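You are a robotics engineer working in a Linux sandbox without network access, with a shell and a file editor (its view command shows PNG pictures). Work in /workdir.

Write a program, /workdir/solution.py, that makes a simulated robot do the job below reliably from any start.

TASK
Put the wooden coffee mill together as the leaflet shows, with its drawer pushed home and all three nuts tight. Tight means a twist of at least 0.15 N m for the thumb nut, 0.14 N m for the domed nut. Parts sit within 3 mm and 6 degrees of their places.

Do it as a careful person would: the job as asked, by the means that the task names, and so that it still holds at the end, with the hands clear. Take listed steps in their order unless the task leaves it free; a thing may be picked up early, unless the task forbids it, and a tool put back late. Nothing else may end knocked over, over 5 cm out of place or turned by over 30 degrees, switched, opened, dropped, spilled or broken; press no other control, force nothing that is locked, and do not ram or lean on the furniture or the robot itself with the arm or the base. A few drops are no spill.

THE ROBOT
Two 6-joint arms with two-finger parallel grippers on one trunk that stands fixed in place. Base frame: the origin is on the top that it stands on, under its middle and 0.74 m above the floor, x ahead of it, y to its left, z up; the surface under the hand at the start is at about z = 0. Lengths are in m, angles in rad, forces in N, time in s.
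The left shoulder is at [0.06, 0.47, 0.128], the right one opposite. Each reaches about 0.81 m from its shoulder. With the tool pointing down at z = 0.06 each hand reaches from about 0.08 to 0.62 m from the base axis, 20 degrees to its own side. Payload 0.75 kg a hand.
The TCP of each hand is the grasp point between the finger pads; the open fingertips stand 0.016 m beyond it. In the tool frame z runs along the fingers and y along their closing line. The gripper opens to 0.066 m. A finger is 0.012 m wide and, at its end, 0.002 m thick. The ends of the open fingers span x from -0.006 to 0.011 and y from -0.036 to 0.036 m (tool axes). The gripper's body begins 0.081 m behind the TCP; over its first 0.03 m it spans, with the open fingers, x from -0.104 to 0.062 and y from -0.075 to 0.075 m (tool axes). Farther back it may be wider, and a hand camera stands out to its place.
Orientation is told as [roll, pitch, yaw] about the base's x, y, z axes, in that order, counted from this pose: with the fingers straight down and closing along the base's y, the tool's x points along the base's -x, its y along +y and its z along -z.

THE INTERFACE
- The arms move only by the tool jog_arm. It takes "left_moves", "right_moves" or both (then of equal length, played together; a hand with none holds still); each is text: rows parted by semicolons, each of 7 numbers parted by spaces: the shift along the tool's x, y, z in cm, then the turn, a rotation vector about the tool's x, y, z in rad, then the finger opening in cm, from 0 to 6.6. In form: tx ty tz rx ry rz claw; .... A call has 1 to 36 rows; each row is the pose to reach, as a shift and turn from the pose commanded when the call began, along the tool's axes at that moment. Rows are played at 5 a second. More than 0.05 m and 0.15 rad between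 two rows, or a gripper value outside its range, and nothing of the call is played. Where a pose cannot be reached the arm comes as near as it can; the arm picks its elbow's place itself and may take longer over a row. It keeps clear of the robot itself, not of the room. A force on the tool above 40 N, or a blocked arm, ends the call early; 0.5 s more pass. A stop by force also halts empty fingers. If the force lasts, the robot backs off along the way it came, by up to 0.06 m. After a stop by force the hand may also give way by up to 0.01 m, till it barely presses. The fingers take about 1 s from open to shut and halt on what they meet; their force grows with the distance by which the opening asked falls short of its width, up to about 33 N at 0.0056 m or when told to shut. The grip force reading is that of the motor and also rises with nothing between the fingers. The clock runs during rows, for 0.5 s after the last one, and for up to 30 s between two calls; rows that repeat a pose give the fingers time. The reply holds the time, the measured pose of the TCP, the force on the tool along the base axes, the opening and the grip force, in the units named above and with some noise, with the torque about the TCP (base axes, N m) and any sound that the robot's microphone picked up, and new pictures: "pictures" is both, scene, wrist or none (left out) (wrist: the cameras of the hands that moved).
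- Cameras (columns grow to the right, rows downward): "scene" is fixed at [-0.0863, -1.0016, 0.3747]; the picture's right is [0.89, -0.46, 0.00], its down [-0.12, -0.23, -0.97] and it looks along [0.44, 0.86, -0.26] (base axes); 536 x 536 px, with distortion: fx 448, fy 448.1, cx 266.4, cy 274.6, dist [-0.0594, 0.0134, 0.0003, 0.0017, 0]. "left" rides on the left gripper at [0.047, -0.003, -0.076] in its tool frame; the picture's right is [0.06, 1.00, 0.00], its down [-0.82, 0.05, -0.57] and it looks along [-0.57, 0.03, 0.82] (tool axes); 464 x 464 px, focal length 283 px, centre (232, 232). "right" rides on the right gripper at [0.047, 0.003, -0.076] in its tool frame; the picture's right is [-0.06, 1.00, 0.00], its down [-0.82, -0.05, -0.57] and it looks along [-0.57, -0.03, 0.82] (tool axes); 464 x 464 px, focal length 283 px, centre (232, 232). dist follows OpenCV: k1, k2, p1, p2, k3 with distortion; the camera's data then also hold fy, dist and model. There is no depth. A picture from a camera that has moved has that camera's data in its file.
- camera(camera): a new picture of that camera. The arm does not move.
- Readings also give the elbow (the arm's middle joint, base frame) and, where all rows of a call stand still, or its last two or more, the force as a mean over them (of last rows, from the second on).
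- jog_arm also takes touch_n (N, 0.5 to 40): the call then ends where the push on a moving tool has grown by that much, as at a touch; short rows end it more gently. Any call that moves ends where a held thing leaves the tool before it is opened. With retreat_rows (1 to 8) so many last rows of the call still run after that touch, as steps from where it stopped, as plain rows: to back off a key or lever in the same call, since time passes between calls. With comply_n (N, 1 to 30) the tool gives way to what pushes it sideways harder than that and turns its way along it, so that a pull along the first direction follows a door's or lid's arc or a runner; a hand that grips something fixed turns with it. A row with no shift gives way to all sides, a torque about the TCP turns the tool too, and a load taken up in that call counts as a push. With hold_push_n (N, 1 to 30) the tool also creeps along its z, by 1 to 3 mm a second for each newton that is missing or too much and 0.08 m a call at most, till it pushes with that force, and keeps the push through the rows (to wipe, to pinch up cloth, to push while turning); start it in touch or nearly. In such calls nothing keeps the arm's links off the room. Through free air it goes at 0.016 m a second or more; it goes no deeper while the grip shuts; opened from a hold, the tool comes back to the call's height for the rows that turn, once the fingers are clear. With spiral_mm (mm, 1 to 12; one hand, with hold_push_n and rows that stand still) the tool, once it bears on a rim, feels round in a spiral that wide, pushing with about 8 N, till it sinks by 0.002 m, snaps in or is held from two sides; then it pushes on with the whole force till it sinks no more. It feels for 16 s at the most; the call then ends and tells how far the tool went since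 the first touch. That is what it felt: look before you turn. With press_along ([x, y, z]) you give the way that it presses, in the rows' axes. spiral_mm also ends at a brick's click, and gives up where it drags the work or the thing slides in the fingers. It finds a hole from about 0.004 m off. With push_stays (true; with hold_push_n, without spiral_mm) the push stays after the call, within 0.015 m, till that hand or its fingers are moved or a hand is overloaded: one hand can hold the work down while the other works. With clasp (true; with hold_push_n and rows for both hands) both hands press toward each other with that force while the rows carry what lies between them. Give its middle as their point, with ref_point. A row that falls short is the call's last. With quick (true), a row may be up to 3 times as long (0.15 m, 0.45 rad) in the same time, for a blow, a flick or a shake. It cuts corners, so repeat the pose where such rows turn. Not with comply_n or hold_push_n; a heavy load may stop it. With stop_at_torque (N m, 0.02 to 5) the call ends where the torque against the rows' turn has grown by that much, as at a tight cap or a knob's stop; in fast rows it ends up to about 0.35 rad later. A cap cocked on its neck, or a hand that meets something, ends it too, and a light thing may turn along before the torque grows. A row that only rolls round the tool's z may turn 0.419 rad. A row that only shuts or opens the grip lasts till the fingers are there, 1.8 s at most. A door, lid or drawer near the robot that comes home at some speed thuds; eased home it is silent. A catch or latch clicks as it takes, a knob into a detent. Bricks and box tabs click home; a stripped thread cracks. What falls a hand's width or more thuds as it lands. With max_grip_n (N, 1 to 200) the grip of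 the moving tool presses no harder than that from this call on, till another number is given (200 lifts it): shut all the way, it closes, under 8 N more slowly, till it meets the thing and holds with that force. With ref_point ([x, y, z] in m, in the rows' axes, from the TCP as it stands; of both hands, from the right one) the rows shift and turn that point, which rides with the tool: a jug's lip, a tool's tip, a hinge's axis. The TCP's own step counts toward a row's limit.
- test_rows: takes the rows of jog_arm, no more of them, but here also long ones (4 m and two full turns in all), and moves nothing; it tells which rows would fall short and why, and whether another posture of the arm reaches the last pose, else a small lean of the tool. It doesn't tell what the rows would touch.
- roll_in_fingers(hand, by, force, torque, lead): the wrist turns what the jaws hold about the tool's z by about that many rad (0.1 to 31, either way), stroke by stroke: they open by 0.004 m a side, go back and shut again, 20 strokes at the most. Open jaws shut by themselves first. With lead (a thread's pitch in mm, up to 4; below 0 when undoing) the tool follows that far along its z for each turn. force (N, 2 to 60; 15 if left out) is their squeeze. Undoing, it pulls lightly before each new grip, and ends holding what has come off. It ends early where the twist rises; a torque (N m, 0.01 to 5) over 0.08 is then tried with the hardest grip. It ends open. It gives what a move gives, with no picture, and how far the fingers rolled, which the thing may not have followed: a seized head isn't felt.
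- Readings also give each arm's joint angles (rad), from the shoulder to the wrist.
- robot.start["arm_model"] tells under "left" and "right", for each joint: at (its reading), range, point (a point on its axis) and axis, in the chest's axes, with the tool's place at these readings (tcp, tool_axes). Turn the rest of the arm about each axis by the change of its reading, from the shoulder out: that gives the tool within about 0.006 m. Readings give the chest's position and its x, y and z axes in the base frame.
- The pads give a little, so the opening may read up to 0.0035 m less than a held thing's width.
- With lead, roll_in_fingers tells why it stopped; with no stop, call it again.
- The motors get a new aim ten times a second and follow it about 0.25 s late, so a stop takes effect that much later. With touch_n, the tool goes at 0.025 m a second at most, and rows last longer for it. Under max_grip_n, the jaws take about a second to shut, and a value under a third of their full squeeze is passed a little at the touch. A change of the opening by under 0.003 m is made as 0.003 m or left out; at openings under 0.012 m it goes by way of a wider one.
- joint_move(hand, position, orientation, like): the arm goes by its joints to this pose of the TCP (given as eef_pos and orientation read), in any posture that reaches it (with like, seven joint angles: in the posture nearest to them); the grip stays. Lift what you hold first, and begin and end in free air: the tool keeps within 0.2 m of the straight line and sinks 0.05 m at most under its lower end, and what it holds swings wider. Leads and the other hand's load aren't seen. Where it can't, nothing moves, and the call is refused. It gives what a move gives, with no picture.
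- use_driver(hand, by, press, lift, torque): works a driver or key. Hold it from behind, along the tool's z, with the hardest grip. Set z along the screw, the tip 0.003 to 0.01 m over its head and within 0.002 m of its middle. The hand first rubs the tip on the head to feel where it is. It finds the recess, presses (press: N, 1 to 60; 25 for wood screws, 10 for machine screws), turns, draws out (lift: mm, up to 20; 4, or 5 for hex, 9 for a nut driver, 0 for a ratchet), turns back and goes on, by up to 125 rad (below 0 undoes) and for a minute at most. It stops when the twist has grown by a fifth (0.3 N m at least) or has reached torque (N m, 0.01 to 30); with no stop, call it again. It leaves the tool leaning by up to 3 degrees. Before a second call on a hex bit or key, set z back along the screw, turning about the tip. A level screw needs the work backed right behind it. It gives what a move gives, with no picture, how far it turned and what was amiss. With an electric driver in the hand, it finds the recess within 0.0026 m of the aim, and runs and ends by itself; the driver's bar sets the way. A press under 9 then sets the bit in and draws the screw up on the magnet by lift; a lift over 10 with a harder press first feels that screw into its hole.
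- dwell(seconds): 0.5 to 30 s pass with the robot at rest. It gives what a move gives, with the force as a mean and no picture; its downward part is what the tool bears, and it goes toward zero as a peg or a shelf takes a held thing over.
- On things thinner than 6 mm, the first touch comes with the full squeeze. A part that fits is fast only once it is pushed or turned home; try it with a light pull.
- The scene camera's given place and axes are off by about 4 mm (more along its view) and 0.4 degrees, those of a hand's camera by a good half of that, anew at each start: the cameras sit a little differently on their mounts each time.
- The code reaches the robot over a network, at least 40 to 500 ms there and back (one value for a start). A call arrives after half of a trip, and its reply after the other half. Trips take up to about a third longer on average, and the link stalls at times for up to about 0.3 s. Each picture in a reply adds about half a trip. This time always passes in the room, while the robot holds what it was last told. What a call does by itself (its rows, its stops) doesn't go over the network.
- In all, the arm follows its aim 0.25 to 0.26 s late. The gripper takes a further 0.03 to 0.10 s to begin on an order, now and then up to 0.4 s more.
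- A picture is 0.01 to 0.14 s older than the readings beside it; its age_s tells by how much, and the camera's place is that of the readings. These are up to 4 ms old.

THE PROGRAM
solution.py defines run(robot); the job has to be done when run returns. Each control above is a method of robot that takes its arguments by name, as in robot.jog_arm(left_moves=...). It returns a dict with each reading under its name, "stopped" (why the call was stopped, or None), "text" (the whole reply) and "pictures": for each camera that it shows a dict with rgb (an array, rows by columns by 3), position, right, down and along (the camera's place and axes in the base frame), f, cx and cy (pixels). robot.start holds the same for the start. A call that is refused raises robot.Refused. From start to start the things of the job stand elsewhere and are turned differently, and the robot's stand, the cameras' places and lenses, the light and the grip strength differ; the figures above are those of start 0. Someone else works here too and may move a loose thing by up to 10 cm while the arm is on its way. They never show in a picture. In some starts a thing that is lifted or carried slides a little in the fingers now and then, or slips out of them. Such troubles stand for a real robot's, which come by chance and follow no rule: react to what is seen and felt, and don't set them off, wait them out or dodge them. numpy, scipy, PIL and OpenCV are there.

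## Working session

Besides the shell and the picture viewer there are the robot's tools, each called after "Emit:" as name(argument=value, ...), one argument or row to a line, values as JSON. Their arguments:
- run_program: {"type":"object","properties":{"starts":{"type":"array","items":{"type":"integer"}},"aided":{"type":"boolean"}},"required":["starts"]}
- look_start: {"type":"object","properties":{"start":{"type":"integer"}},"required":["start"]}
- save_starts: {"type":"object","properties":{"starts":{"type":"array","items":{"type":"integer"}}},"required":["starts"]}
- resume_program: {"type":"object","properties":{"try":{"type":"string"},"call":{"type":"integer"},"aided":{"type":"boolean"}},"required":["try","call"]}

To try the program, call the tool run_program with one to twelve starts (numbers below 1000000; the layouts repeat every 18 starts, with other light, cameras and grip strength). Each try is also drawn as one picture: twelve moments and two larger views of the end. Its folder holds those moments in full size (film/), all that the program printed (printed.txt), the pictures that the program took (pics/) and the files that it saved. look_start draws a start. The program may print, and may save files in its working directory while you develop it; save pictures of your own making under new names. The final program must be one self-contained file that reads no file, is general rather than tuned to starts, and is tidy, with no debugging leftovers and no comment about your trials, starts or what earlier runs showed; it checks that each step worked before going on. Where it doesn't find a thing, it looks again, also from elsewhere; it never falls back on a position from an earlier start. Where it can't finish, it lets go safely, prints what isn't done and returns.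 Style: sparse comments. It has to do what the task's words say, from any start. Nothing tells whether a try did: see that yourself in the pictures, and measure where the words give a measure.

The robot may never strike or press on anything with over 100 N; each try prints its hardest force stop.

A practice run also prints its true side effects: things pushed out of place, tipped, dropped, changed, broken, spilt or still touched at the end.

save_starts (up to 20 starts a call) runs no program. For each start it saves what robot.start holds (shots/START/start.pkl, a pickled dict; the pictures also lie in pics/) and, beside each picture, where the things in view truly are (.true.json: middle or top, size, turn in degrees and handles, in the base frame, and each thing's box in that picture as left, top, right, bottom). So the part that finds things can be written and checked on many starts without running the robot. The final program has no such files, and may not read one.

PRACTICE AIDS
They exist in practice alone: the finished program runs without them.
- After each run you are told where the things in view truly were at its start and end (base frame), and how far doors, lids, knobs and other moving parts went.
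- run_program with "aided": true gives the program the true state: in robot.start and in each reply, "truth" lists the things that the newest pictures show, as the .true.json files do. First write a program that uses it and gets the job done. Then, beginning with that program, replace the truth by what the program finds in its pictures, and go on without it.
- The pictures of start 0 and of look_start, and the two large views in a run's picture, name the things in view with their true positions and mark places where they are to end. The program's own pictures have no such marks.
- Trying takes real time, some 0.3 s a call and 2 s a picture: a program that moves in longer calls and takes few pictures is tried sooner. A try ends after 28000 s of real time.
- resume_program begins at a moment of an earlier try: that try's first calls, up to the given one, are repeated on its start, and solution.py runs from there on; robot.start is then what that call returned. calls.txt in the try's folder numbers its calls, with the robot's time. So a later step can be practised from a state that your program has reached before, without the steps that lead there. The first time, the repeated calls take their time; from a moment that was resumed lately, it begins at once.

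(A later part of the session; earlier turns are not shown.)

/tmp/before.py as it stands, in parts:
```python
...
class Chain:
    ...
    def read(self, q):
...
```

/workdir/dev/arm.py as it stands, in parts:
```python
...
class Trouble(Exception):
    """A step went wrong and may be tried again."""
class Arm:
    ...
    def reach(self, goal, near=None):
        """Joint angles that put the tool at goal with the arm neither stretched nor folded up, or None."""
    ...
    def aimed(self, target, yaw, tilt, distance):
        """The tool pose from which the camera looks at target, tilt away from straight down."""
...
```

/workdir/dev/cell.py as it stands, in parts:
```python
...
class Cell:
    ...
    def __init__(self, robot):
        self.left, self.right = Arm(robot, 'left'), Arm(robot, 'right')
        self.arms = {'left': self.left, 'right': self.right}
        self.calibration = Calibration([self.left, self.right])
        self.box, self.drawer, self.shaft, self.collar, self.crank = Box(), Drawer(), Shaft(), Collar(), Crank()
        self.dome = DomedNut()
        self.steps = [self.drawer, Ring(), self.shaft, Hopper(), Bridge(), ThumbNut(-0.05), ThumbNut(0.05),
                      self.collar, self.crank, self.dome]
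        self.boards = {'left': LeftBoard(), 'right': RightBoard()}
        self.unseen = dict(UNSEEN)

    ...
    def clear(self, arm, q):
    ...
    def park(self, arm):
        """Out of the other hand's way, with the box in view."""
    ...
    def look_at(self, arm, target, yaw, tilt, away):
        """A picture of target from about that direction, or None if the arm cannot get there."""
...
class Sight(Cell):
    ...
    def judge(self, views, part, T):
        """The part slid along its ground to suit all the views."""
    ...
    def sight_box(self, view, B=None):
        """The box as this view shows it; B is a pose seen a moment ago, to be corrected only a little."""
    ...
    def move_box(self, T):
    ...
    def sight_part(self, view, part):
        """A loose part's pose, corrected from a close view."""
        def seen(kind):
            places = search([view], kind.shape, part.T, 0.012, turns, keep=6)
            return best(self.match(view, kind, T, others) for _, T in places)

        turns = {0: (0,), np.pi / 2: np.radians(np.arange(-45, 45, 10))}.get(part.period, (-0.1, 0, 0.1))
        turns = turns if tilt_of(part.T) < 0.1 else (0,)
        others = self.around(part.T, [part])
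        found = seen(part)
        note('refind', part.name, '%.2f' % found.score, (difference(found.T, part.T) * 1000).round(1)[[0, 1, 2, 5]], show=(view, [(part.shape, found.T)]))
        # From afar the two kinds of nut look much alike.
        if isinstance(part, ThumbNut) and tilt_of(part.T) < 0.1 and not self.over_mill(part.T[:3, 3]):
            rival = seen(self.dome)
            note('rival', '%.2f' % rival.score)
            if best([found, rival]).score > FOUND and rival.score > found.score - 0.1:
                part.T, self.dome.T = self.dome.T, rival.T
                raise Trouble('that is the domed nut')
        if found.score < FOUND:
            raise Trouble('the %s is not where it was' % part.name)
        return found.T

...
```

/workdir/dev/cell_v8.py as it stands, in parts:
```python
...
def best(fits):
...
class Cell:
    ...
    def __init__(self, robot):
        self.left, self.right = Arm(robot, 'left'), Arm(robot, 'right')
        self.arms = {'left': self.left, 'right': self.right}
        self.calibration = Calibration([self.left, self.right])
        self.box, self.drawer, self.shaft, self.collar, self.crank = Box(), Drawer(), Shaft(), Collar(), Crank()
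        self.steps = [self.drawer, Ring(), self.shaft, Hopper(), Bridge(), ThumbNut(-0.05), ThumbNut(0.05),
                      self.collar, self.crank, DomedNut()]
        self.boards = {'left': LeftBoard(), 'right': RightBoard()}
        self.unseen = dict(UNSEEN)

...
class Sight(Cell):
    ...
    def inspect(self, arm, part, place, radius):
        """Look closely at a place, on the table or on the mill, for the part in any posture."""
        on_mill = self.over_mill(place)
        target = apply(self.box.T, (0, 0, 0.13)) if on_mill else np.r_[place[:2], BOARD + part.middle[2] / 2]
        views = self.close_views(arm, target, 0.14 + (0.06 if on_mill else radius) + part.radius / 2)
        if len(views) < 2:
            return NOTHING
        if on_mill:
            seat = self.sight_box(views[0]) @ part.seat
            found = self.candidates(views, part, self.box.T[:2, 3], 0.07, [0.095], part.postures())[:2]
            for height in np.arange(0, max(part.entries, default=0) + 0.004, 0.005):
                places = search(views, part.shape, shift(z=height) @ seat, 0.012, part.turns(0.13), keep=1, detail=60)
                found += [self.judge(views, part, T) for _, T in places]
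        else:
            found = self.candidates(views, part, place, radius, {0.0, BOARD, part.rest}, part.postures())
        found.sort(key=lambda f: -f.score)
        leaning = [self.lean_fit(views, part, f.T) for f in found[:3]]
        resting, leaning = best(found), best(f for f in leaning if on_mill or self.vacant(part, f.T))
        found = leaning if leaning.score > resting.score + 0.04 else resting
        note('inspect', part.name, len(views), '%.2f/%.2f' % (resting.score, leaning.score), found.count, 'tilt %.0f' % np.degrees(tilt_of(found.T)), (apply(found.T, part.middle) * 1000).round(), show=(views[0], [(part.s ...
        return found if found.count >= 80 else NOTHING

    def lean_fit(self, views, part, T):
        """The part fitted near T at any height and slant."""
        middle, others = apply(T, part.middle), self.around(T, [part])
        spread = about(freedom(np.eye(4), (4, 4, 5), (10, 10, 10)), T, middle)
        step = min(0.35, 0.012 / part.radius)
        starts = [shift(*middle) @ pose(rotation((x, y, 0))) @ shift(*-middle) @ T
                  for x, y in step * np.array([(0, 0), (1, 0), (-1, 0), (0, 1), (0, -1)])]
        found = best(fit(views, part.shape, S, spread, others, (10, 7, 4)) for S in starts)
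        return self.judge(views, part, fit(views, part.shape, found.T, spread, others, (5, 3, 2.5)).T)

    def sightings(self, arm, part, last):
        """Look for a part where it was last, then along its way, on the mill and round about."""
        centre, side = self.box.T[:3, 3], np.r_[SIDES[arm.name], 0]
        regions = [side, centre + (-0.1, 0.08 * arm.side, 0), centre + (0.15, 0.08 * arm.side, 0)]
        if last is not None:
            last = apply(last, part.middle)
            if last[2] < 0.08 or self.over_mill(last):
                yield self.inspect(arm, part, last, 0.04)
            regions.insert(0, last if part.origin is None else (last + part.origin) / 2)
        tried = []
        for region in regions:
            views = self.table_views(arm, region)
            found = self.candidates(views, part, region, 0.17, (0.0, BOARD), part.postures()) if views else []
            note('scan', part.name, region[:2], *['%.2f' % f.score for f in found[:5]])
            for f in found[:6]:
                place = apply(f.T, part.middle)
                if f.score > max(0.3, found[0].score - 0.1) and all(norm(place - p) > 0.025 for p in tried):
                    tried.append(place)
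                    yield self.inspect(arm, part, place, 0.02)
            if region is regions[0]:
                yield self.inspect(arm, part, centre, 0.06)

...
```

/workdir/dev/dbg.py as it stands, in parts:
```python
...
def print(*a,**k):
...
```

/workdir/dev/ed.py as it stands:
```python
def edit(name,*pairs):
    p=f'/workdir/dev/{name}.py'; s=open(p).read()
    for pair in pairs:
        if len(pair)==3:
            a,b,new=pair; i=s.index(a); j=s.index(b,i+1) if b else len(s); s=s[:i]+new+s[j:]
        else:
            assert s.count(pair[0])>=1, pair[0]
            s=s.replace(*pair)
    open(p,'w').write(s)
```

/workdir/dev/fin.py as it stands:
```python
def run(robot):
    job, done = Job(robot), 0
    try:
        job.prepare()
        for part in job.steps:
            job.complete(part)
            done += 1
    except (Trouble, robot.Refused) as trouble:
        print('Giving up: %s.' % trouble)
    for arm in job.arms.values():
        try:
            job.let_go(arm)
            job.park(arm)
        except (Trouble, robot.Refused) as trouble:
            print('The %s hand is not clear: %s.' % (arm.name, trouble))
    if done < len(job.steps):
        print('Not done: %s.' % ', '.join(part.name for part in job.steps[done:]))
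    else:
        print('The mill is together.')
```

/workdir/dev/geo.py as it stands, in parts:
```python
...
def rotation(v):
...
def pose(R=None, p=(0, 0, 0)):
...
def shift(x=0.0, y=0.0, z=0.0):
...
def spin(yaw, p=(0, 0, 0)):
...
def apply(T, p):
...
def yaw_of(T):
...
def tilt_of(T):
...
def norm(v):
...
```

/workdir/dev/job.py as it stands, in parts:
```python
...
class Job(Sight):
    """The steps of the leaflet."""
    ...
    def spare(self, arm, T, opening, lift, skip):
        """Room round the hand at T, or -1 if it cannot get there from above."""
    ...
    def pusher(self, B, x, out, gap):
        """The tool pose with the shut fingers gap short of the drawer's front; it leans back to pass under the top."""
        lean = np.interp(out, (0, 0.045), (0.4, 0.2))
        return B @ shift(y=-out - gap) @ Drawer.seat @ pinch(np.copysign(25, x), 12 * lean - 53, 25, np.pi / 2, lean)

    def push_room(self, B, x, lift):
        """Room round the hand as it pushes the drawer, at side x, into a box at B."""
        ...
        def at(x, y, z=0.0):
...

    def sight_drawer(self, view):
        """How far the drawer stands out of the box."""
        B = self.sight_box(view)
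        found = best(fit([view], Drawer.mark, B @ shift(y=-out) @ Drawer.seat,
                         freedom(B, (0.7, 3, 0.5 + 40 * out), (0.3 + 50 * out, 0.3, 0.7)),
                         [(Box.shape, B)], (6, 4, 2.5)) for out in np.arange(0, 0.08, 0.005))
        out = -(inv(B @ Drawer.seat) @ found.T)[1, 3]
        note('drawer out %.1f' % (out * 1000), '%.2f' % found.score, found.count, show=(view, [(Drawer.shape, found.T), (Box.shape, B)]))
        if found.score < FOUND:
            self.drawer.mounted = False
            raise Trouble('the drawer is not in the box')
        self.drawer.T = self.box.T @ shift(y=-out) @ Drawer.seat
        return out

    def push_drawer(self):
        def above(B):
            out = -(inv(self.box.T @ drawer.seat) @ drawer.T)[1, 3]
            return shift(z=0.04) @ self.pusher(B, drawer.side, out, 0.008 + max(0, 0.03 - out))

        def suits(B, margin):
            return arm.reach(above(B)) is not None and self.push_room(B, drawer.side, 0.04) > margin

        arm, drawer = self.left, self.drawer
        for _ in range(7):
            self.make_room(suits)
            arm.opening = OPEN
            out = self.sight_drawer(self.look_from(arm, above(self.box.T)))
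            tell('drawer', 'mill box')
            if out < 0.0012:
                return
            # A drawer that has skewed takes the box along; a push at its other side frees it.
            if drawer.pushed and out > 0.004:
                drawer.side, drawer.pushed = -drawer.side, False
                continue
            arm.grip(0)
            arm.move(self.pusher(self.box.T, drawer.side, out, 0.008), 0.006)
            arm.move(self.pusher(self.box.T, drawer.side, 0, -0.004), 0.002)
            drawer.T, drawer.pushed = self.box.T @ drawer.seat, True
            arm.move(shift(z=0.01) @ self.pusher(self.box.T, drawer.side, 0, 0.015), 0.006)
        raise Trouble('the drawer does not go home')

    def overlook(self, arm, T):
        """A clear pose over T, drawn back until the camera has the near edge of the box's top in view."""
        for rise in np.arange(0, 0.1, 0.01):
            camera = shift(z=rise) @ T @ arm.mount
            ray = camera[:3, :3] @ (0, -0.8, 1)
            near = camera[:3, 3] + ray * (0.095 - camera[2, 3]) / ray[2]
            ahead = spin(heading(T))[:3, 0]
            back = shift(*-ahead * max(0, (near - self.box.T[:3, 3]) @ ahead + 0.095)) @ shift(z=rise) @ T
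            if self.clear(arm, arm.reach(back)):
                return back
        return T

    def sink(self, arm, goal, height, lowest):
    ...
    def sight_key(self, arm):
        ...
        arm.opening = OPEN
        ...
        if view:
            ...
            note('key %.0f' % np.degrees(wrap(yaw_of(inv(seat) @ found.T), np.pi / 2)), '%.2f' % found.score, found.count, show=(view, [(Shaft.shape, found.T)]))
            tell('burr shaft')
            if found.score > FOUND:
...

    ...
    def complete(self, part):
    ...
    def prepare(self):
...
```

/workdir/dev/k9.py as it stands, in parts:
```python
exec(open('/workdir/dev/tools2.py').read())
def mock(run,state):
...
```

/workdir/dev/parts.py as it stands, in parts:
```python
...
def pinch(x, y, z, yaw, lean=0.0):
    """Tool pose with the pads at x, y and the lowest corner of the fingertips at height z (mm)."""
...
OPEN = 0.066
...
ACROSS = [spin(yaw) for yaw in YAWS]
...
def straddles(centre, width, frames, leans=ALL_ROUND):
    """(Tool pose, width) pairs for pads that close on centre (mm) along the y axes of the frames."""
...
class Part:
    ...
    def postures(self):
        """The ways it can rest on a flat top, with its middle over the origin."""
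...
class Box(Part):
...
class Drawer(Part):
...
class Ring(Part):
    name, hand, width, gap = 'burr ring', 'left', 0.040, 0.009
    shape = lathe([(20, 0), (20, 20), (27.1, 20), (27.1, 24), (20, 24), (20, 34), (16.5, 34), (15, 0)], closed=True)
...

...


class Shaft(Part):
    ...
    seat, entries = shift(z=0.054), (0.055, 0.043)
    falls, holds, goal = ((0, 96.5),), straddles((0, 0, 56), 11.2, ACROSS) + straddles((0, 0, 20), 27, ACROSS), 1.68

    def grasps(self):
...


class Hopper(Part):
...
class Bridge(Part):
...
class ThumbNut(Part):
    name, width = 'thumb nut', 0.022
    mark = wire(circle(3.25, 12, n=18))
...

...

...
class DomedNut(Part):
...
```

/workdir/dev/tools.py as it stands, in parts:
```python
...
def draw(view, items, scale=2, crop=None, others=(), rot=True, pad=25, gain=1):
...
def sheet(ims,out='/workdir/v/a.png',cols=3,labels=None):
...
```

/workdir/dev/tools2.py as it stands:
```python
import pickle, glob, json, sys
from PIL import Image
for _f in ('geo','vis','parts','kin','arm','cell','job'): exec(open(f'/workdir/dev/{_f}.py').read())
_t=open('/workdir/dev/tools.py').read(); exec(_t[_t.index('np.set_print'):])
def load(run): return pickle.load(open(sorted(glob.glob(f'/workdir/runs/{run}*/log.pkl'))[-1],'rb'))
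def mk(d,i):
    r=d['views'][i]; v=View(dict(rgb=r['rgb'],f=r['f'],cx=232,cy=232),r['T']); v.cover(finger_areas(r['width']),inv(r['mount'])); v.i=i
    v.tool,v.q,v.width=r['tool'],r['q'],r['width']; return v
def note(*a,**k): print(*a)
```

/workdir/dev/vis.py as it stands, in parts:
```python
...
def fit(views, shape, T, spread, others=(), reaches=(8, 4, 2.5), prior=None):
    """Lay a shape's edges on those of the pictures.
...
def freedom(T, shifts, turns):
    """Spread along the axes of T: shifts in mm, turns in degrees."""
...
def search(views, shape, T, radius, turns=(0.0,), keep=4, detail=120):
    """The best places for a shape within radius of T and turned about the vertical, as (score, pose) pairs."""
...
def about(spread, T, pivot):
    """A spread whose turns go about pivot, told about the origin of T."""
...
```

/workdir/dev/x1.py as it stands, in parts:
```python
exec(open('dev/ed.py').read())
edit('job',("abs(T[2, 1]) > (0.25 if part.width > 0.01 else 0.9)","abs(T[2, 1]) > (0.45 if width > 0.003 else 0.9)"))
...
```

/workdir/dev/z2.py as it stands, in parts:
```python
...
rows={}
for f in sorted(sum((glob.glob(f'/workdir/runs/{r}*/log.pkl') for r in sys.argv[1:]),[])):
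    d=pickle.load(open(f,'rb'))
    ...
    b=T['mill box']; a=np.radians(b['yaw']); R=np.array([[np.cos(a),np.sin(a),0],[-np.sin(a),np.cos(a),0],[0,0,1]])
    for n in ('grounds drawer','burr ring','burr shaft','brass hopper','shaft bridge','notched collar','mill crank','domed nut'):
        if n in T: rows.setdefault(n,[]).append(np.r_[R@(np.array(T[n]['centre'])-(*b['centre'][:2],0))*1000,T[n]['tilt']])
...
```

View /workdir/v/a.png

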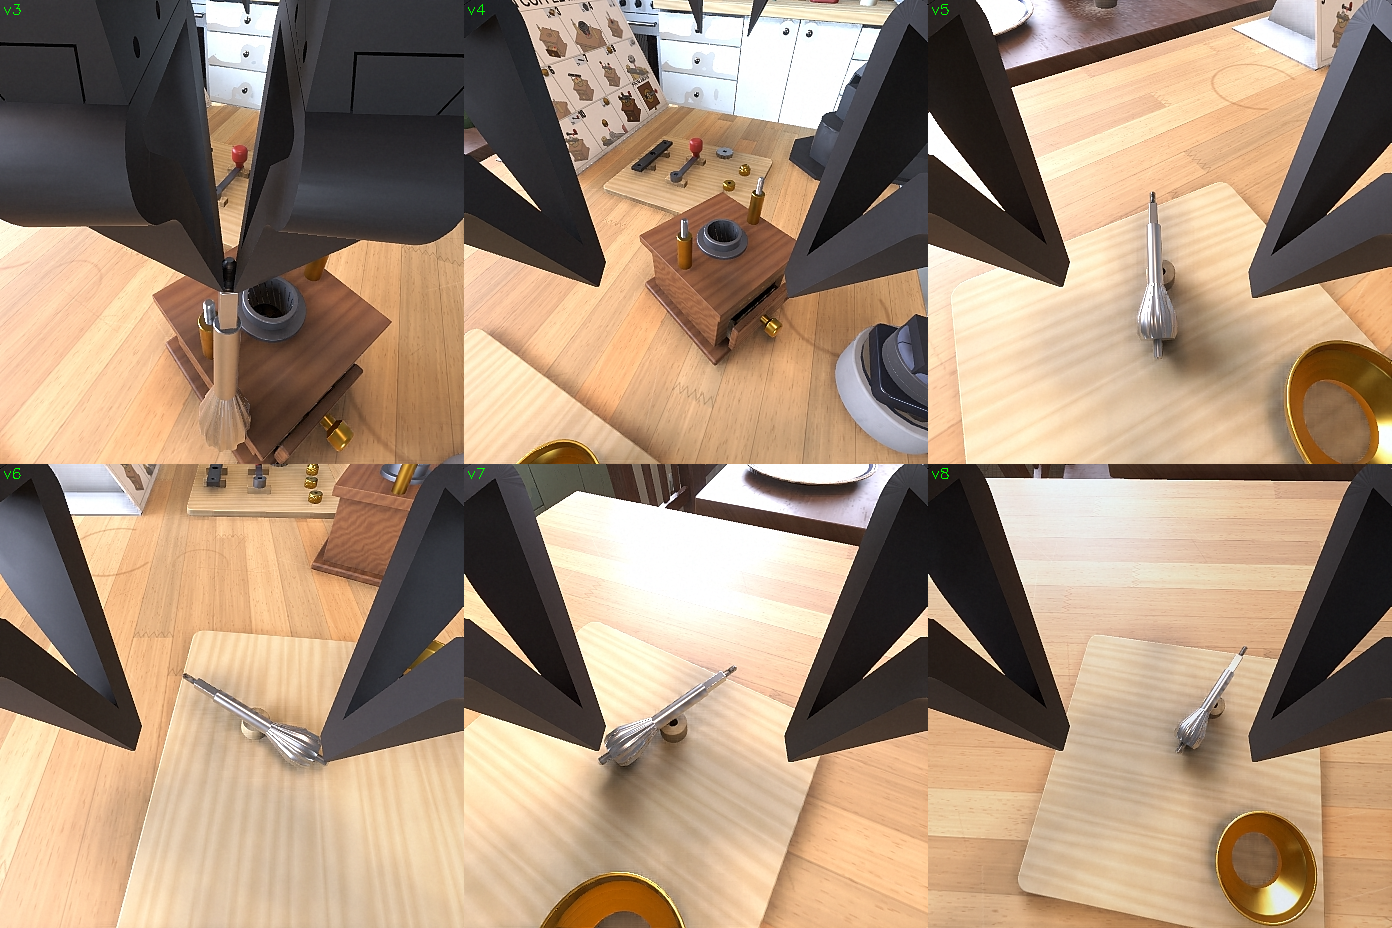

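```bash
cd /workdir && export OMP_NUM_THREADS=1 && python3 - <<'E'
exec(open('dev/ed.py').read())
edit('cell',('''        starts = [shift(*middle) @ pose(rotation((x, y, 0))) @ shift(*-middle) @ T
                  for x, y in step * np.array([(0, 0), (1, 0), (-1, 0), (0, 1), (0, -1)])]
        found = best(fit(views, part.shape, S, spread, others, (10, 7, 4)) for S in starts)
''','''        slants = [shift(*middle) @ pose(rotation(k * step * axis)) @ shift(*-middle) @ T
                  for k in (1, -1, 2, -2) for axis in np.eye(3)[:2]]
        propped = []
        for S in slants:
            S = shift(z=apply(T, part.shape.points)[:, 2].min() - apply(S, part.shape.points)[:, 2].min()) @ S
            propped += search(views, part.shape, S, 0.3 * part.radius, (-0.08, 0, 0.08), keep=1, detail=60)
        starts = [T] + slants[:4] + [S for _, S in sorted(propped, key=lambda p: -p[0])[:3]]
        found = best(fit(views, part.shape, S, spread, others, (10, 7, 4)) for S in starts)
'''))
E
cat > dev/k11.py <<'E'
exec(open('/workdir/dev/tools2.py').read())
import time,textwrap,re
src=open('/workdir/dev/cell_v8.py').read(); i=src.index('    def lean_fit'); exec(textwrap.dedent(src[i:src.index('    def sightings')]).replace('lean_fit','old_fit'))
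NAMES={'Drawer':'grounds drawer','Ring':'burr ring','Shaft':'burr shaft','Hopper':'brass hopper','Bridge':'shaft bridge','ThumbNut':'thumb nut','Collar':'notched collar','Crank':'mill crank','DomedNut':'domed nut'}
class S(Sight):
    def __init__(s): pass
    def around(s,T,skip=()): return []
for f in sorted(sum((glob.glob(f'/workdir/runs/{r}*/log.pkl') for r in sys.argv[1:]),[])):
    d=pickle.load(open(f,'rb')); n=0
    for i,items,VT,tag in d['shown']:
        if tag!='inspect' or i+2>=len(d['views']): continue
        name,T=items[0]; part=ThumbNut(0) if name=='ThumbNut' else globals()[name]()
        mid=apply(T,part.middle)
        tr=[t for v in d['views'][i:i+3] for t in v['truth'] or [] if t['name']==NAMES[name]]
        if not tr or T[2,3]>0.08: continue
        t=min(tr,key=lambda t:norm(t['centre']-mid)); off=norm(t['centre']-mid)
        n+=1
        if f.count('066') and n>8: break
        views=[mk(d,k) for k in(i,i+1,i+2)]
        a=old_fit(S(),views,part,T); t0=time.time(); b=S().lean_fit(views,part,T)
        print(f.split('/')[-2][:3]+f.split('/')[-2][9:],name,'off %d'%(off*1000),'true',t['tilt'],'old %.2f %d'%(a.score,np.degrees(tilt_of(a.T))),'new %.2f %d'%(b.score,np.degrees(tilt_of(b.T))),'%.1fs'%(time.time()-t0),'*' if abs(a.score-b.score)>0.03 else '')
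E
timeout 560 python3 dev/k11.py 066 046 045
```

```text
045128 Hopper off 11 true 0 old 0.32 70 new 0.32 70 1.5s 
045128 Hopper off 6 true 0 old 0.71 0 new 0.71 0 2.1s 
045128 Hopper off 6 true 0 old 0.70 0 new 0.70 0 2.4s 
045128 Hopper off 6 true 0 old 0.71 0 new 0.71 0 2.0s 
045128 Hopper off 6 true 0 old 0.72 0 new 0.72 0 1.8s 
045128 ThumbNut off 9 true 0 old 0.69 0 new 0.70 0 1.1s 
045128 ThumbNut off 9 true 90 old 0.66 88 new 0.66 88 1.0s 
045128 ThumbNut off 8 true 180 old 0.68 1 new 0.68 1 1.2s 
045128 ThumbNut off 8 true 180 old 0.71 0 new 0.70 0 1.1s 
045133 Hopper off 6 true 0 old 0.65 0 new 0.65 0 2.2s 
045133 Hopper off 6 true 0 old 0.67 0 new 0.67 0 1.6s 
045133 Hopper off 6 true 0 old 0.68 0 new 0.68 0 1.8s 
045133 Hopper off 6 true 0 old 0.69 0 new 0.69 0 2.2s 
045133 ThumbNut off 9 true 0 old 0.62 1 new 0.62 1 1.4s 
045135 Hopper off 3 true 0 old 0.65 0 new 0.64 0 1.7s 
045135 Hopper off 3 true 0 old 0.65 0 new 0.65 0 1.8s 
045135 Hopper off 3 true 0 old 0.66 0 new 0.66 0 2.1s 
045135 Hopper off 3 true 0 old 0.68 0 new 0.68 0 1.7s 
045135 ThumbNut off 2 true 0 old 0.60 0 new 0.60 0 1.0s 
045135 ThumbNut off 2 true 90 old 0.64 87 new 0.64 87 1.0s 
045135 ThumbNut off 2 true 180 old 0.60 1 new 0.60 1 1.1s 
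045135 ThumbNut off 2 true 180 old 0.61 0 new 0.61 0 1.1s 
045135 ThumbNut off 2 true 90 old 0.66 92 new 0.66 92 1.1s 
045135 ThumbNut off 2 true 0 old 0.60 0 new 0.60 0 1.2s 
045135 Collar off 2 true 0 old 0.65 0 new 0.65 0 1.1s 
045135 Collar off 2 true 0 old 0.66 0 new 0.66 0 1.1s 
045135 Collar off 2 true 0 old 0.65 0 new 0.65 0 1.1s 
045135 Collar off 2 true 0 old 0.65 0 new 0.65 0 1.1s 
045135 DomedNut off 2 true 90 old 0.57 86 new 0.57 86 1.0s 
045135 DomedNut off 2 true 90 old 0.56 93 new 0.56 93 1.0s 
045135 DomedNut off 3 true 0 old 0.54 5 new 0.54 5 1.2s 
046136 Drawer off 4 true 0 old 0.64 0 new 0.64 0 2.2s 
046136 Ring off 4 true 0 old 0.72 1 new 0.72 1 1.4s 
046136 Shaft off 5 true 102 old 0.58 100 new 0.58 101 1.2s 
046136 Shaft off 3 true 97 old 0.65 95 new 0.65 95 1.1s 
046136 Hopper off 3 true 20 old 0.65 20 new 0.65 20 2.1s 
046136 Bridge off 3 true 0 old 0.73 1 new 0.73 1 1.4s 
046136 ThumbNut off 4 true 90 old 0.65 91 new 0.65 91 1.0s 
046136 ThumbNut off 4 true 180 old 0.67 0 new 0.67 0 1.1s 
046136 ThumbNut off 3 true 180 old 0.67 0 new 0.67 0 1.0s 
046136 ThumbNut off 3 true 90 old 0.71 91 new 0.71 91 1.0s 
046136 ThumbNut off 4 true 0 old 0.64 1 new 0.64 1 1.0s 
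046136 ThumbNut off 3 true 0 old 0.69 0 new 0.69 0 1.1s 
046136 Collar off 4 true 180 old 0.67 0 new 0.67 0 1.2s 
046136 Crank off 4 true 90 old 0.60 89 new 0.60 89 1.3s 
046136 Crank off 3 true 73 old 0.63 72 new 0.63 72 1.2s 
046136 Crank off 3 true 0 old 0.66 0 new 0.66 0 1.3s 
046136 DomedNut off 4 true 0 old 0.58 0 new 0.58 0 1.1s 
046136 DomedNut off 4 true 0 old 0.60 2 new 0.60 2 1.2s 
046137 Drawer off 258 true 90 old 0.32 89 new 0.32 89 1.7s 
046137 Drawer off 233 true 90 old 0.23 92 new 0.23 92 1.5s 
046137 Drawer off 219 true 90 old 0.30 1 new 0.30 1 1.6s 
046137 Drawer off 219 true 90 old 0.29 1 new 0.29 1 1.5s 
046137 Drawer off 436 true 90 old 0.27 91 new 0.27 91 1.6s 
046137 Drawer off 400 true 90 old 0.33 101 new 0.33 101 1.4s 
046137 Drawer off 420 true 90 old 0.27 90 new 0.30 71 1.4s *
046137 Drawer off 4 true 90 old 0.65 90 new 0.65 90 1.4s 
046137 Drawer off 43 true 0 old 0.30 81 new 0.30 81 1.3s 
046137 Drawer off 3 true 0 old 0.67 0 new 0.67 0 1.6s 
046137 Drawer off 3 true 0 old 0.67 0 new 0.67 0 1.7s 
046137 Ring off 7 true 0 old 0.73 0 new 0.73 0 1.4s 
046137 Shaft off 4 true 97 old 0.58 95 new 0.58 95 1.2s 
046137 Shaft off 6 true 97 old 0.68 95 new 0.68 95 1.1s 
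046137 Hopper off 5 true 0 old 0.74 0 new 0.74 0 2.0s 
046137 Bridge off 4 true 0 old 0.73 2 new 0.73 2 1.3s 
046137 ThumbNut off 3 true 0 old 0.80 0 new 0.80 0 1.4s 
046137 ThumbNut off 70 true 0 old 0.16 90 new 0.33 47 1.1s *
046137 ThumbNut off 3 true 0 old 0.78 0 new 0.78 0 1.0s 
046137 Collar off 3 true 0 old 0.79 0 new 0.79 0 1.1s 
046137 Crank off 3 true 73 old 0.64 72 new 0.64 72 1.3s 
046137 Crank off 2 true 0 old 0.70 1 new 0.70 1 1.3s 
046137 DomedNut off 2 true 0 old 0.65 1 new 0.65 1 1.2s 
046137 DomedNut off 1 true 0 old 0.64 1 new 0.64 1 1.3s 
046138 Drawer off 1 true 0 old 0.54 0 new 0.54 0 1.7s 
046138 Ring off 1 true 0 old 0.56 0 new 0.57 0 1.4s 
046138 Shaft off 0 true 97 old 0.50 95 new 0.50 95 1.1s 
046138 Shaft off 106 true 97 old 0.26 101 new 0.28 96 1.1s 
046138 Shaft off 222 true 97 old 0.32 100 new 0.32 100 1.2s 
046138 Shaft off 122 true 97 old 0.37 86 new 0.37 86 1.1s 
046138 Shaft off 342 true 97 old 0.32 93 new 0.32 93 1.2s 
046138 Shaft off 104 true 97 old 0.28 100 new 0.28 94 1.3s 
046138 Shaft off 0 true 97 old 0.51 95 new 0.51 95 1.2s 
046138 Shaft off 121 true 97 old 0.35 86 new 0.35 86 1.2s 
046138 Shaft off 124 true 97 old 0.23 2 new 0.23 2 1.2s 
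046138 Shaft off 205 true 97 old 0.34 84 new 0.34 84 1.1s 
046138 Shaft off 339 true 97 old 0.31 90 new 0.31 90 1.1s 
046138 Shaft off 0 true 97 old 0.52 95 new 0.52 95 1.1s 
046138 Shaft off 120 true 97 old 0.36 86 new 0.36 86 1.1s 
046138 Shaft off 96 true 97 old 0.29 101 new 0.29 101 1.1s 
046138 Shaft off 0 true 97 old 0.50 95 new 0.50 95 1.1s 
046138 Shaft off 120 true 97 old 0.34 86 new 0.34 86 1.1s 
046138 Shaft off 95 true 97 old 0.29 96 new 0.31 97 1.1s 
046138 Shaft off 206 true 97 old 0.31 86 new 0.31 86 1.1s 
046138 Shaft off 0 true 97 old 0.51 94 new 0.51 94 1.1s 
046138 Shaft off 121 true 97 old 0.45 82 new 0.45 82 1.2s 
046139 Drawer off 5 true 0 old 0.58 0 new 0.58 0 1.8s 
046139 Ring off 110 true 0 old 0.14 125 new 0.15 122 1.2s 
046139 Ring off 4 true 0 old 0.67 0 new 0.67 0 1.4s 
046139 Shaft off 3 true 101 old 0.55 100 new 0.55 100 1.2s 
046139 Shaft off 3 true 96 old 0.59 97 new 0.59 97 1.1s 
046139 Hopper off 4 true 0 old 0.66 0 new 0.66 0 1.9s 
046139 Bridge off 3 true 7 old 0.79 7 new 0.79 7 1.5s 
046139 ThumbNut off 4 true 0 old 0.72 1 new 0.72 1 1.3s 
046139 ThumbNut off 3 true 0 old 0.76 0 new 0.77 0 1.0s 
046139 Collar off 3 true 20 old 0.66 19 new 0.66 19 1.1s 
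046139 Collar off 3 true 20 old 0.71 20 new 0.71 20 1.2s 
046139 Collar off 3 true 20 old 0.72 20 new 0.72 20 1.3s 
046139 Collar off 3 true 20 old 0.72 19 new 0.72 19 1.1s 
046139 Collar off 3 true 20 old 0.72 19 new 0.72 19 1.2s 
066277 Shaft off 19 true 80 old 0.52 86 new 0.55 89 1.1s 
066277 Shaft off 15 true 80 old 0.50 92 new 0.53 85 1.1s 
066277 Shaft off 335 true 80 old 0.37 0 new 0.35 20 1.1s 
066277 Shaft off 117 true 80 old 0.34 89 new 0.36 89 1.1s 
066277 Shaft off 128 true 80 old 0.36 89 new 0.36 89 1.1s 
066277 Shaft off 135 true 80 old 0.35 94 new 0.35 89 1.1s 
066277 Shaft off 16 true 80 old 0.53 90 new 0.54 85 1.1s 
066277 Shaft off 25 true 80 old 0.48 92 new 0.52 86 1.1s *
```

```bash
cd /workdir && export OMP_NUM_THREADS=1 && cat > dev/k12.py <<'E'
exec(open('/workdir/dev/tools2.py').read())
class S(Sight):
    def __init__(s): pass
    def around(s,T,skip=()): return []
d=load('066'); views=[mk(d,k) for k in(5,6,7)]; part=Shaft(); T0=d['shown'][5][1][0][1]; res=[]
for tilt in(72,76,80,84,88,92,96):
    part.falls=((0,tilt),); P=part.postures()[1]
    pl=search(views,part.shape.at(P),shift(0.39,0.228,0.01),0.03,np.arange(0,6.28,0.11),keep=1,detail=60)
    T=pl[0][1]@P; j=S().judge(views,part,T)
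    f=fit(views,part.shape,T,about(freedom(np.eye(4),(4,4,5),(10,10,10)),T,apply(T,part.middle)),(),(10,7,4,2.5)); j2=S().judge(views,part,f.T)
    print(tilt,'%.2f judge %.2f'%(pl[0][0],j.score),apply(T,part.middle)*1000,'fit %.2f %.2f'%(f.score,j2.score),np.degrees(tilt_of(f.T)).round(),apply(f.T,part.middle)*1000); res.append((j2.score,j2.T))
T=max(res,key=lambda r:r[0])[1]
sheet([draw(v,[(part.shape,X)],3,'auto',pad=12) for X in(T,T0) for v in views],cols=3)
E
python3 dev/k12.py
```

```text
72 0.46 judge 0.41 [383.8977 228.      38.0357] fit 0.71 0.71 80.0 [384.4534 228.8206  30.5567]
76 0.52 judge 0.56 [383.8977 230.0341  34.9282] fit 0.73 0.71 80.0 [384.4736 228.9721  30.5554]
80 0.60 judge 0.70 [385.9318 228.      31.6992] fit 0.72 0.71 80.0 [384.5217 229.0026  30.5656]
84 0.56 judge 0.65 [385.9318 228.      28.3646] fit 0.71 0.70 80.0 [384.4924 228.9963  30.5585]
88 0.49 judge 0.45 [385.9318 228.      25.1863] fit 0.72 0.71 80.0 [384.4583 229.0199  30.5583]
92 0.46 judge 0.50 [396.1023 221.8977  22.5968] fit 0.45 0.50 90.0 [394.3816 222.2349  21.9785]
96 0.46 judge 0.50 [387.9659 228.      19.9458] fit 0.46 0.50 95.0 [388.8617 228.0322  19.7089]
```

View /workdir/v/a.png

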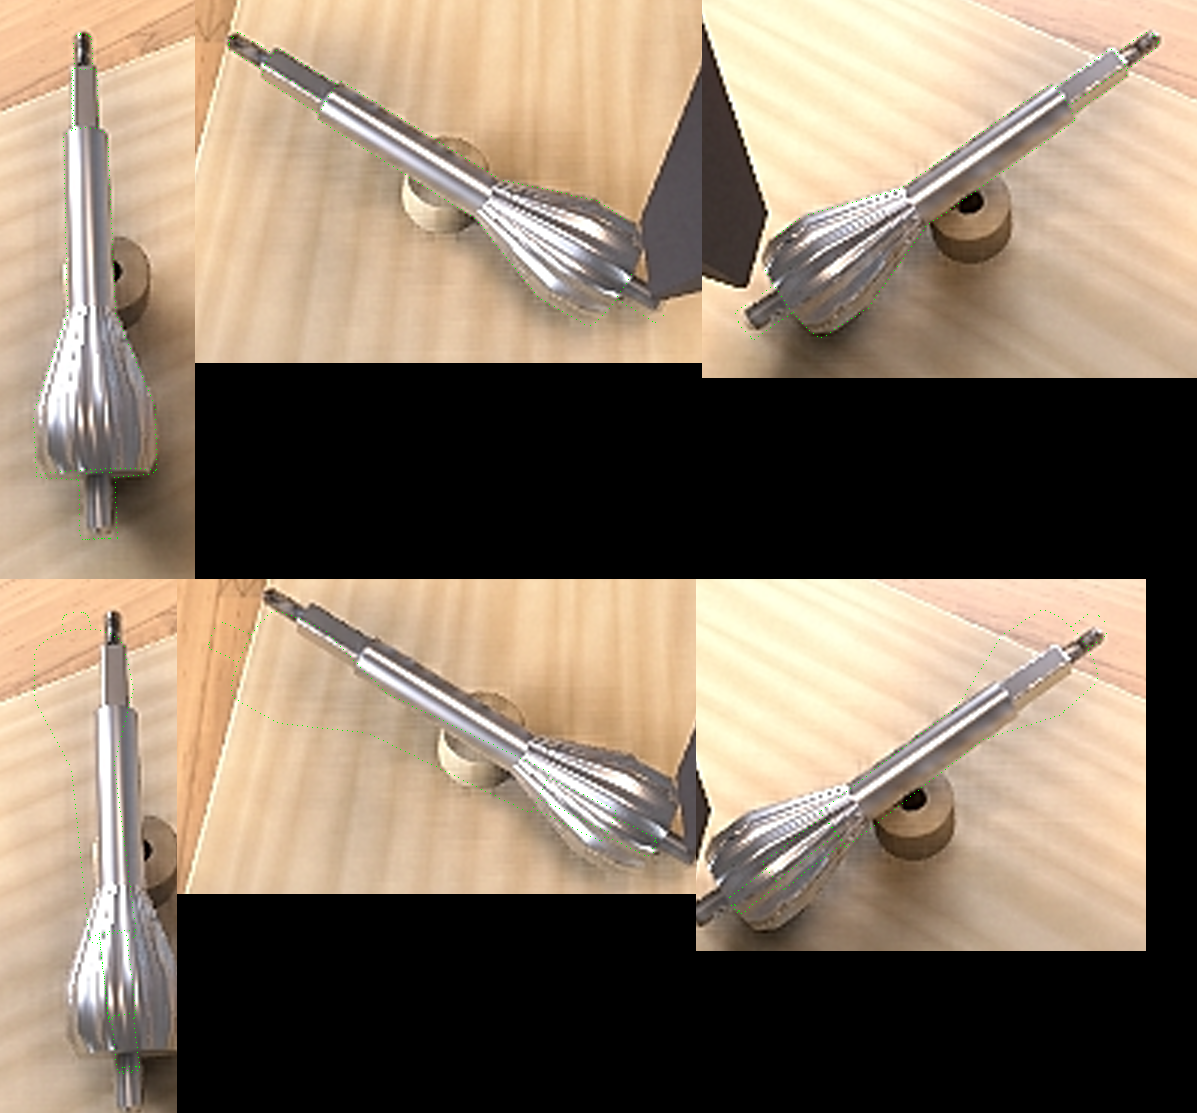

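```bash
cd /workdir && export OMP_NUM_THREADS=1 && python3 - <<'E'
exec(open('dev/ed.py').read())
new=open('dev/cell.py').read(); old=open('dev/cell_v8.py').read()
a,b=new.index('    def lean_fit'),new.index('    def sightings'); c,d=old.index('    def lean_fit'),old.index('    def sightings')
open('dev/cell.py','w').write(new[:a]+old[c:d]+new[b:])
edit('parts',('''    falls, holds, goal = ((0, 96.5),), straddles((0, 0, 56), 11.2, ACROSS) + straddles((0, 0, 20), 27, ACROSS), 1.68
''','''    falls, goal = ((0, 96.5), (0, 83), (0, 105)), 1.68
    holds = straddles((0, 0, 56), 11.2, ACROSS) + straddles((0, 0, 20), 27, ACROSS)
'''))
E
cat > dev/k13.py <<'E'
import sys; sys.argv.append('x')
exec(open('/workdir/dev/k9.py').read())
job=mock('044_start122','done9'); arm=job.left
for x,y,a in [(0.27,-0.066,-94),(0.231,-0.05,-137),(0.243,-0.065,-93),(0.26,-0.08,-96),(0.265,-0.066,-77),(0.219,-0.043,-132),(0.27,-0.059,-80),(0.252,-0.064,-85),(0.252,-0.086,-123),(0.274,-0.047,-79),(0.262,-0.055,-67),(0.197,-0.046,-118)]:
    job.move_box(spin(np.radians(a),(x,y,0))); B=job.box.T; row=[]
    for side in(1,-1):
        row.append('%4d'%(1000*max(-0.099,job.push_room(B,side,0.04))))
        for lean in(0.4,0.55,0.7):
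            T=B@shift(y=-0.015)@Drawer.seat@pinch(25*side,12*lean-53,25,np.pi/2,lean); T2=B@Drawer.seat@pinch(25*side,12*lean-53,25,np.pi/2,lean)
            row.append('%3d'%(1000*max(-0.099,min(job.spare(arm,U,0.0,0.04,[job.drawer,job.box]) for U in(T,T2)))))
        row.append('|')
    print(x,y,a,*row)
E
python3 dev/k13.py
```

```text
0.27 -0.066 -94    7   0  19  40 |    7   0  19  40 |
0.231 -0.05 -137    7   0  18   8 |    7   0  19  40 |
0.243 -0.065 -93    7   0  19  39 |    7   0  19  15 |
0.26 -0.08 -96    7   0  19  40 |    7   0  19  34 |
0.265 -0.066 -77  -99 -99 -99 -99 |    7   0  19  40 |
0.219 -0.043 -132    7   0   6  -1 |    7   0  19  32 |
0.27 -0.059 -80  -99 -99 -99 -99 |    7   0  19  40 |
0.252 -0.064 -85    7   0  19  40 |    7   0  19  32 |
0.252 -0.086 -123    7   0  19  31 |    7   0  19  40 |
0.274 -0.047 -79  -99   0  19  40 |    7   0  19  40 |
0.262 -0.055 -67  -99 -99 -99 -99 |    7   0  19 -99 |
0.197 -0.046 -118   -3  -7 -13 -21 |    7   0   7   0 |
```

```bash
cd /workdir && export OMP_NUM_THREADS=1 && python3 - <<'E'
exec(open('dev/ed.py').read())
edit('cell',('''        self.dome = DomedNut()
        self.steps = [self.drawer, Ring(), self.shaft, Hopper(), Bridge(),''','''        self.hopper, self.dome = Hopper(), DomedNut()
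        self.steps = [self.drawer, Ring(), self.shaft, self.hopper, Bridge(),'''))
edit('job',('''        lean = np.interp(out, (0, 0.045), (0.4, 0.2))
''','''        lean = np.interp(out, (0, 0.045), (0.53 if self.hopper.mounted else 0.4, 0.2))
'''),
('''    def sight_drawer(self, view):
        """How far the drawer stands out of the box."""
        B = self.sight_box(view)
        found = best(fit([view], Drawer.mark, B @ shift(y=-out) @ Drawer.seat,
                         freedom(B, (0.7, 3, 0.5 + 40 * out), (0.3 + 50 * out, 0.3, 0.7)),
                         [(Box.shape, B)], (6, 4, 2.5)) for out in np.arange(0, 0.08, 0.005))
''','''    def sight_drawer(self, view):
        """How far the drawer stands out of the box."""
        B = self.sight_box(view)
        found = best(fit([view], Drawer.mark, B @ shift(y=-out) @ Drawer.seat,
                         freedom(B, (0.7, 3, 0.5 + 40 * out), (0.3 + 50 * out, 0.3, 0.7)),
                         [(Box.shape, B)], (6, 4, 2.5)) for out in np.arange(0, 0.08, 0.005))
'''),
('''        raise Trouble('the drawer does not go home')
''','''        raise Trouble('the drawer does not go home')

    def review_drawer(self):
        """Push the drawer home again if a jolt has let it slide out."""
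        arm, drawer, B = self.left, self.drawer, self.box.T
        self.park(self.right)
        arm.opening = OPEN
        front = apply(B, (0, -0.06, 0.06))
        views = (self.look_at(arm, front, yaw_of(B) + np.pi / 2 - turn, 0.85, 0.2) for turn in (0.6, 0.9, 0.3, 1.2))
        view = next(filter(None, views), None)
        if view is None or self.sight_drawer(view) > 0.0018:
            drawer.side, drawer.pushed = max((1, -1), key=lambda side: self.push_room(B, side, 0.04)), False
            self.push_drawer()
'''))
edit('fin',('''    job, done = Job(robot), 0
    try:
        job.prepare()
        for part in job.steps:
            job.complete(part)
            done += 1
''','''    job = Job(robot)
    undone = list(job.steps)
    try:
        job.prepare()
        for part in job.steps:
            job.complete(part)
            undone.remove(part)
        undone.append(job.drawer)
        job.review_drawer()
        undone.clear()
'''),('''    if done < len(job.steps):
        print('Not done: %s.' % ', '.join(part.name for part in job.steps[done:]))
''','''    if undone:
        print('Not done: %s.' % ', '.join(part.name for part in undone))
'''))
E
cat > dev/k13.py <<'E'
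import sys; sys.argv.append('x')
exec(open('/workdir/dev/k9.py').read())
job=mock('044_start122','done9'); arm=job.left
for x,y,a in [(0.27,-0.066,-94),(0.231,-0.05,-137),(0.243,-0.065,-93),(0.26,-0.08,-96),(0.265,-0.066,-77),(0.219,-0.043,-132),(0.27,-0.059,-80),(0.252,-0.064,-85),(0.252,-0.086,-123),(0.274,-0.047,-79),(0.262,-0.055,-67),(0.197,-0.046,-118),(0.28,-0.06,-55)]:
    job.move_box(spin(np.radians(a),(x,y,0))); B=job.box.T; row=[]
    for side in(1,-1):
        row.append('%4d'%(1000*max(-0.099,job.push_room(B,side,0.04))))
        row.append('%4d'%(1000*max(-0.099,job.spare(arm,job.pusher(B,side,0,-0.004),0,0.04,[job.box,job.drawer]))))
        row.append('|')
    front = apply(B, (0, -0.06, 0.06))
    for turn in (0.6, 0.9, 0.3, 1.2):
        row.append(''.join('x' if job.clear(arm,arm.reach(arm.aimed(front,yaw_of(B)+np.pi/2-turn,0.85+m,0.2+0.08*m))) else '.' for m in(0,0.15,0.3,0.45)))
    print(x,y,a,*row)
E
python3 dev/k13.py
```

```text
0.27 -0.066 -94   22   12 |   22   12 | xx.. xxxx xx.. xxxx
0.231 -0.05 -137   12   12 |   22   12 | xxxx xxxx xxxx xxxx
0.243 -0.065 -93   22   12 |   15   12 | xx.. xxxx x... xxxx
0.26 -0.08 -96   22   12 |   22   12 | xx.. xxxx xx.. xxxx
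0.265 -0.066 -77  -99  -99 |   22   12 | xx.. xx.. xx.. xxxx
0.219 -0.043 -132    7   12 |   22   12 | xxxx xxxx xxxx xxxx
0.27 -0.059 -80  -99  -99 |   22   12 | xx.. xx.. xx.. xxxx
0.252 -0.064 -85   22   12 |   22   12 | x... xx.. x... xxxx
0.252 -0.086 -123   22   12 |   22   12 | xxxx xxxx xxxx xxxx
0.274 -0.047 -79  -99   12 |   22   12 | xx.. xx.. xx.. xxxx
0.262 -0.055 -67  -99  -99 |   22   12 | xx.. xx.. .... xx..
0.197 -0.046 -118   -9   -2 |    7   12 | xxxx xxxx .... xxxx
0.28 -0.06 -55  -99  -99 |  -99  -99 | .xx. xxx. .... xxx.
```

```bash
cd /workdir; ls; cmp solution.py dev/final_063.py && echo same; cat b; echo; cat f; echo; cat dev/fin.py; ls dev | head -150
```

```text
__pycache__
b
dev
f
o
pics
q
runs
s
shots
solution.py
start0
v
same
#!/bin/bash
# b MAIN [RUN STATE]
cd /workdir; for f in geo vis parts kin arm cell job dbg $1; do cat dev/$f.py; done > solution.py
if [ -n "$2" ]; then python3 - "$2" "$3" <<'P'
import pickle,glob,sys,base64,zlib
f=sorted(glob.glob(f'/workdir/runs/{sys.argv[1]}*/log.pkl'))[-1]; s=pickle.load(open(f,'rb'))['states'][sys.argv[2]]
open('/workdir/solution.py','a').write('RESUME=%r\n'%base64.b64encode(zlib.compress(s)).decode()); print(f,'call',pickle.loads(s)['call'])
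P
fi
python3 dev/check.py

#!/usr/bin/env python3
# builds the final file
import re,subprocess
src=''.join(open(f'/workdir/dev/{f}.py').read() for f in 'geo vis parts kin arm cell job fin'.split())
src=re.sub(r'(?m)^ *(note|tell)\(.*\n','',src)
src=re.sub(r'\n{4,}','\n\n\n',src).rstrip()+'\n'
open('/workdir/solution.py','w').write(src); subprocess.run(['python3','/workdir/dev/check.py'])



def run(robot):
    job = Job(robot)
    undone = list(job.steps)
    try:
        job.prepare()
        for part in job.steps:
            job.complete(part)
            undone.remove(part)
        undone.append(job.drawer)
        job.review_drawer()
        undone.clear()
    except (Trouble, robot.Refused) as trouble:
        print('Giving up: %s.' % trouble)
    for arm in job.arms.values():
        try:
            job.let_go(arm)
            job.park(arm)
        except (Trouble, robot.Refused) as trouble:
            print('The %s hand is not clear: %s.' % (arm.name, trouble))
    if undone:
        print('Not done: %s.' % ', '.join(part.name for part in undone))
    else:
        print('The mill is together.')
arm.py
arm0.py
arm_v1.py
arm_v2.py
arm_v3.py
arm_v5.py
arm_v6.py
arm_v8.py
base0.py
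boxfit.pkl
cell.py
cell_v2.py
cell_v3.py
cell_v4.py
cell_v5.py
cell_v6.py
cell_v8.py
check.py
dbg.py
e1.py
e2.py
e3.py
e4.py
ed.py
f1.py
fin.py
final_040.py
final_047.py
final_053.py
final_060.py
final_063.py
g0.py
g1.py
g2.py
g3.py
g4.py
g5.py
g6.py
geo.py
h1.py
h2.py
h3.py
h4.py
h5.py
h6.py
job.py
job_v1.py
job_v2.py
job_v3.py
job_v4.py
job_v5.py
job_v6.py
job_v7.py
job_v8.py
k1.py
k10.py
k11.py
k12.py
k13.py
k2.py
k3.py
k4.py
k5.py
k6.py
k7.py
k8.py
k9.py
kin.py
lay.py
m1.py
m10.py
m11.py
m12.py
m13.py
m14.py
m15.py
m16.py
m2.py
m3.py
m4.py
m5.py
m6.py
m7.py
m8.py
m9.py
mont.py
n1.py
n2.py
n3.py
off.py
p1.py
p2.py
parts.py
parts0.py
parts_v2.py
parts_v3.py
parts_v4.py
parts_v5.py
r1.py
t1.py
t10.py
t11.py
t2.py
t3.py
t4.py
t5.py
t6.py
t7.py
t8.py
t9.py
tools.py
tools2.py
u1.py
u2.py
u3.py
vis.py
vis_v3.py
w1.py
w2.py
w3.py
w4.py
w5.py
x1.py
y1.py
y2.py
y3.py
y4.py
y5.py
z1.py
z2.py
```

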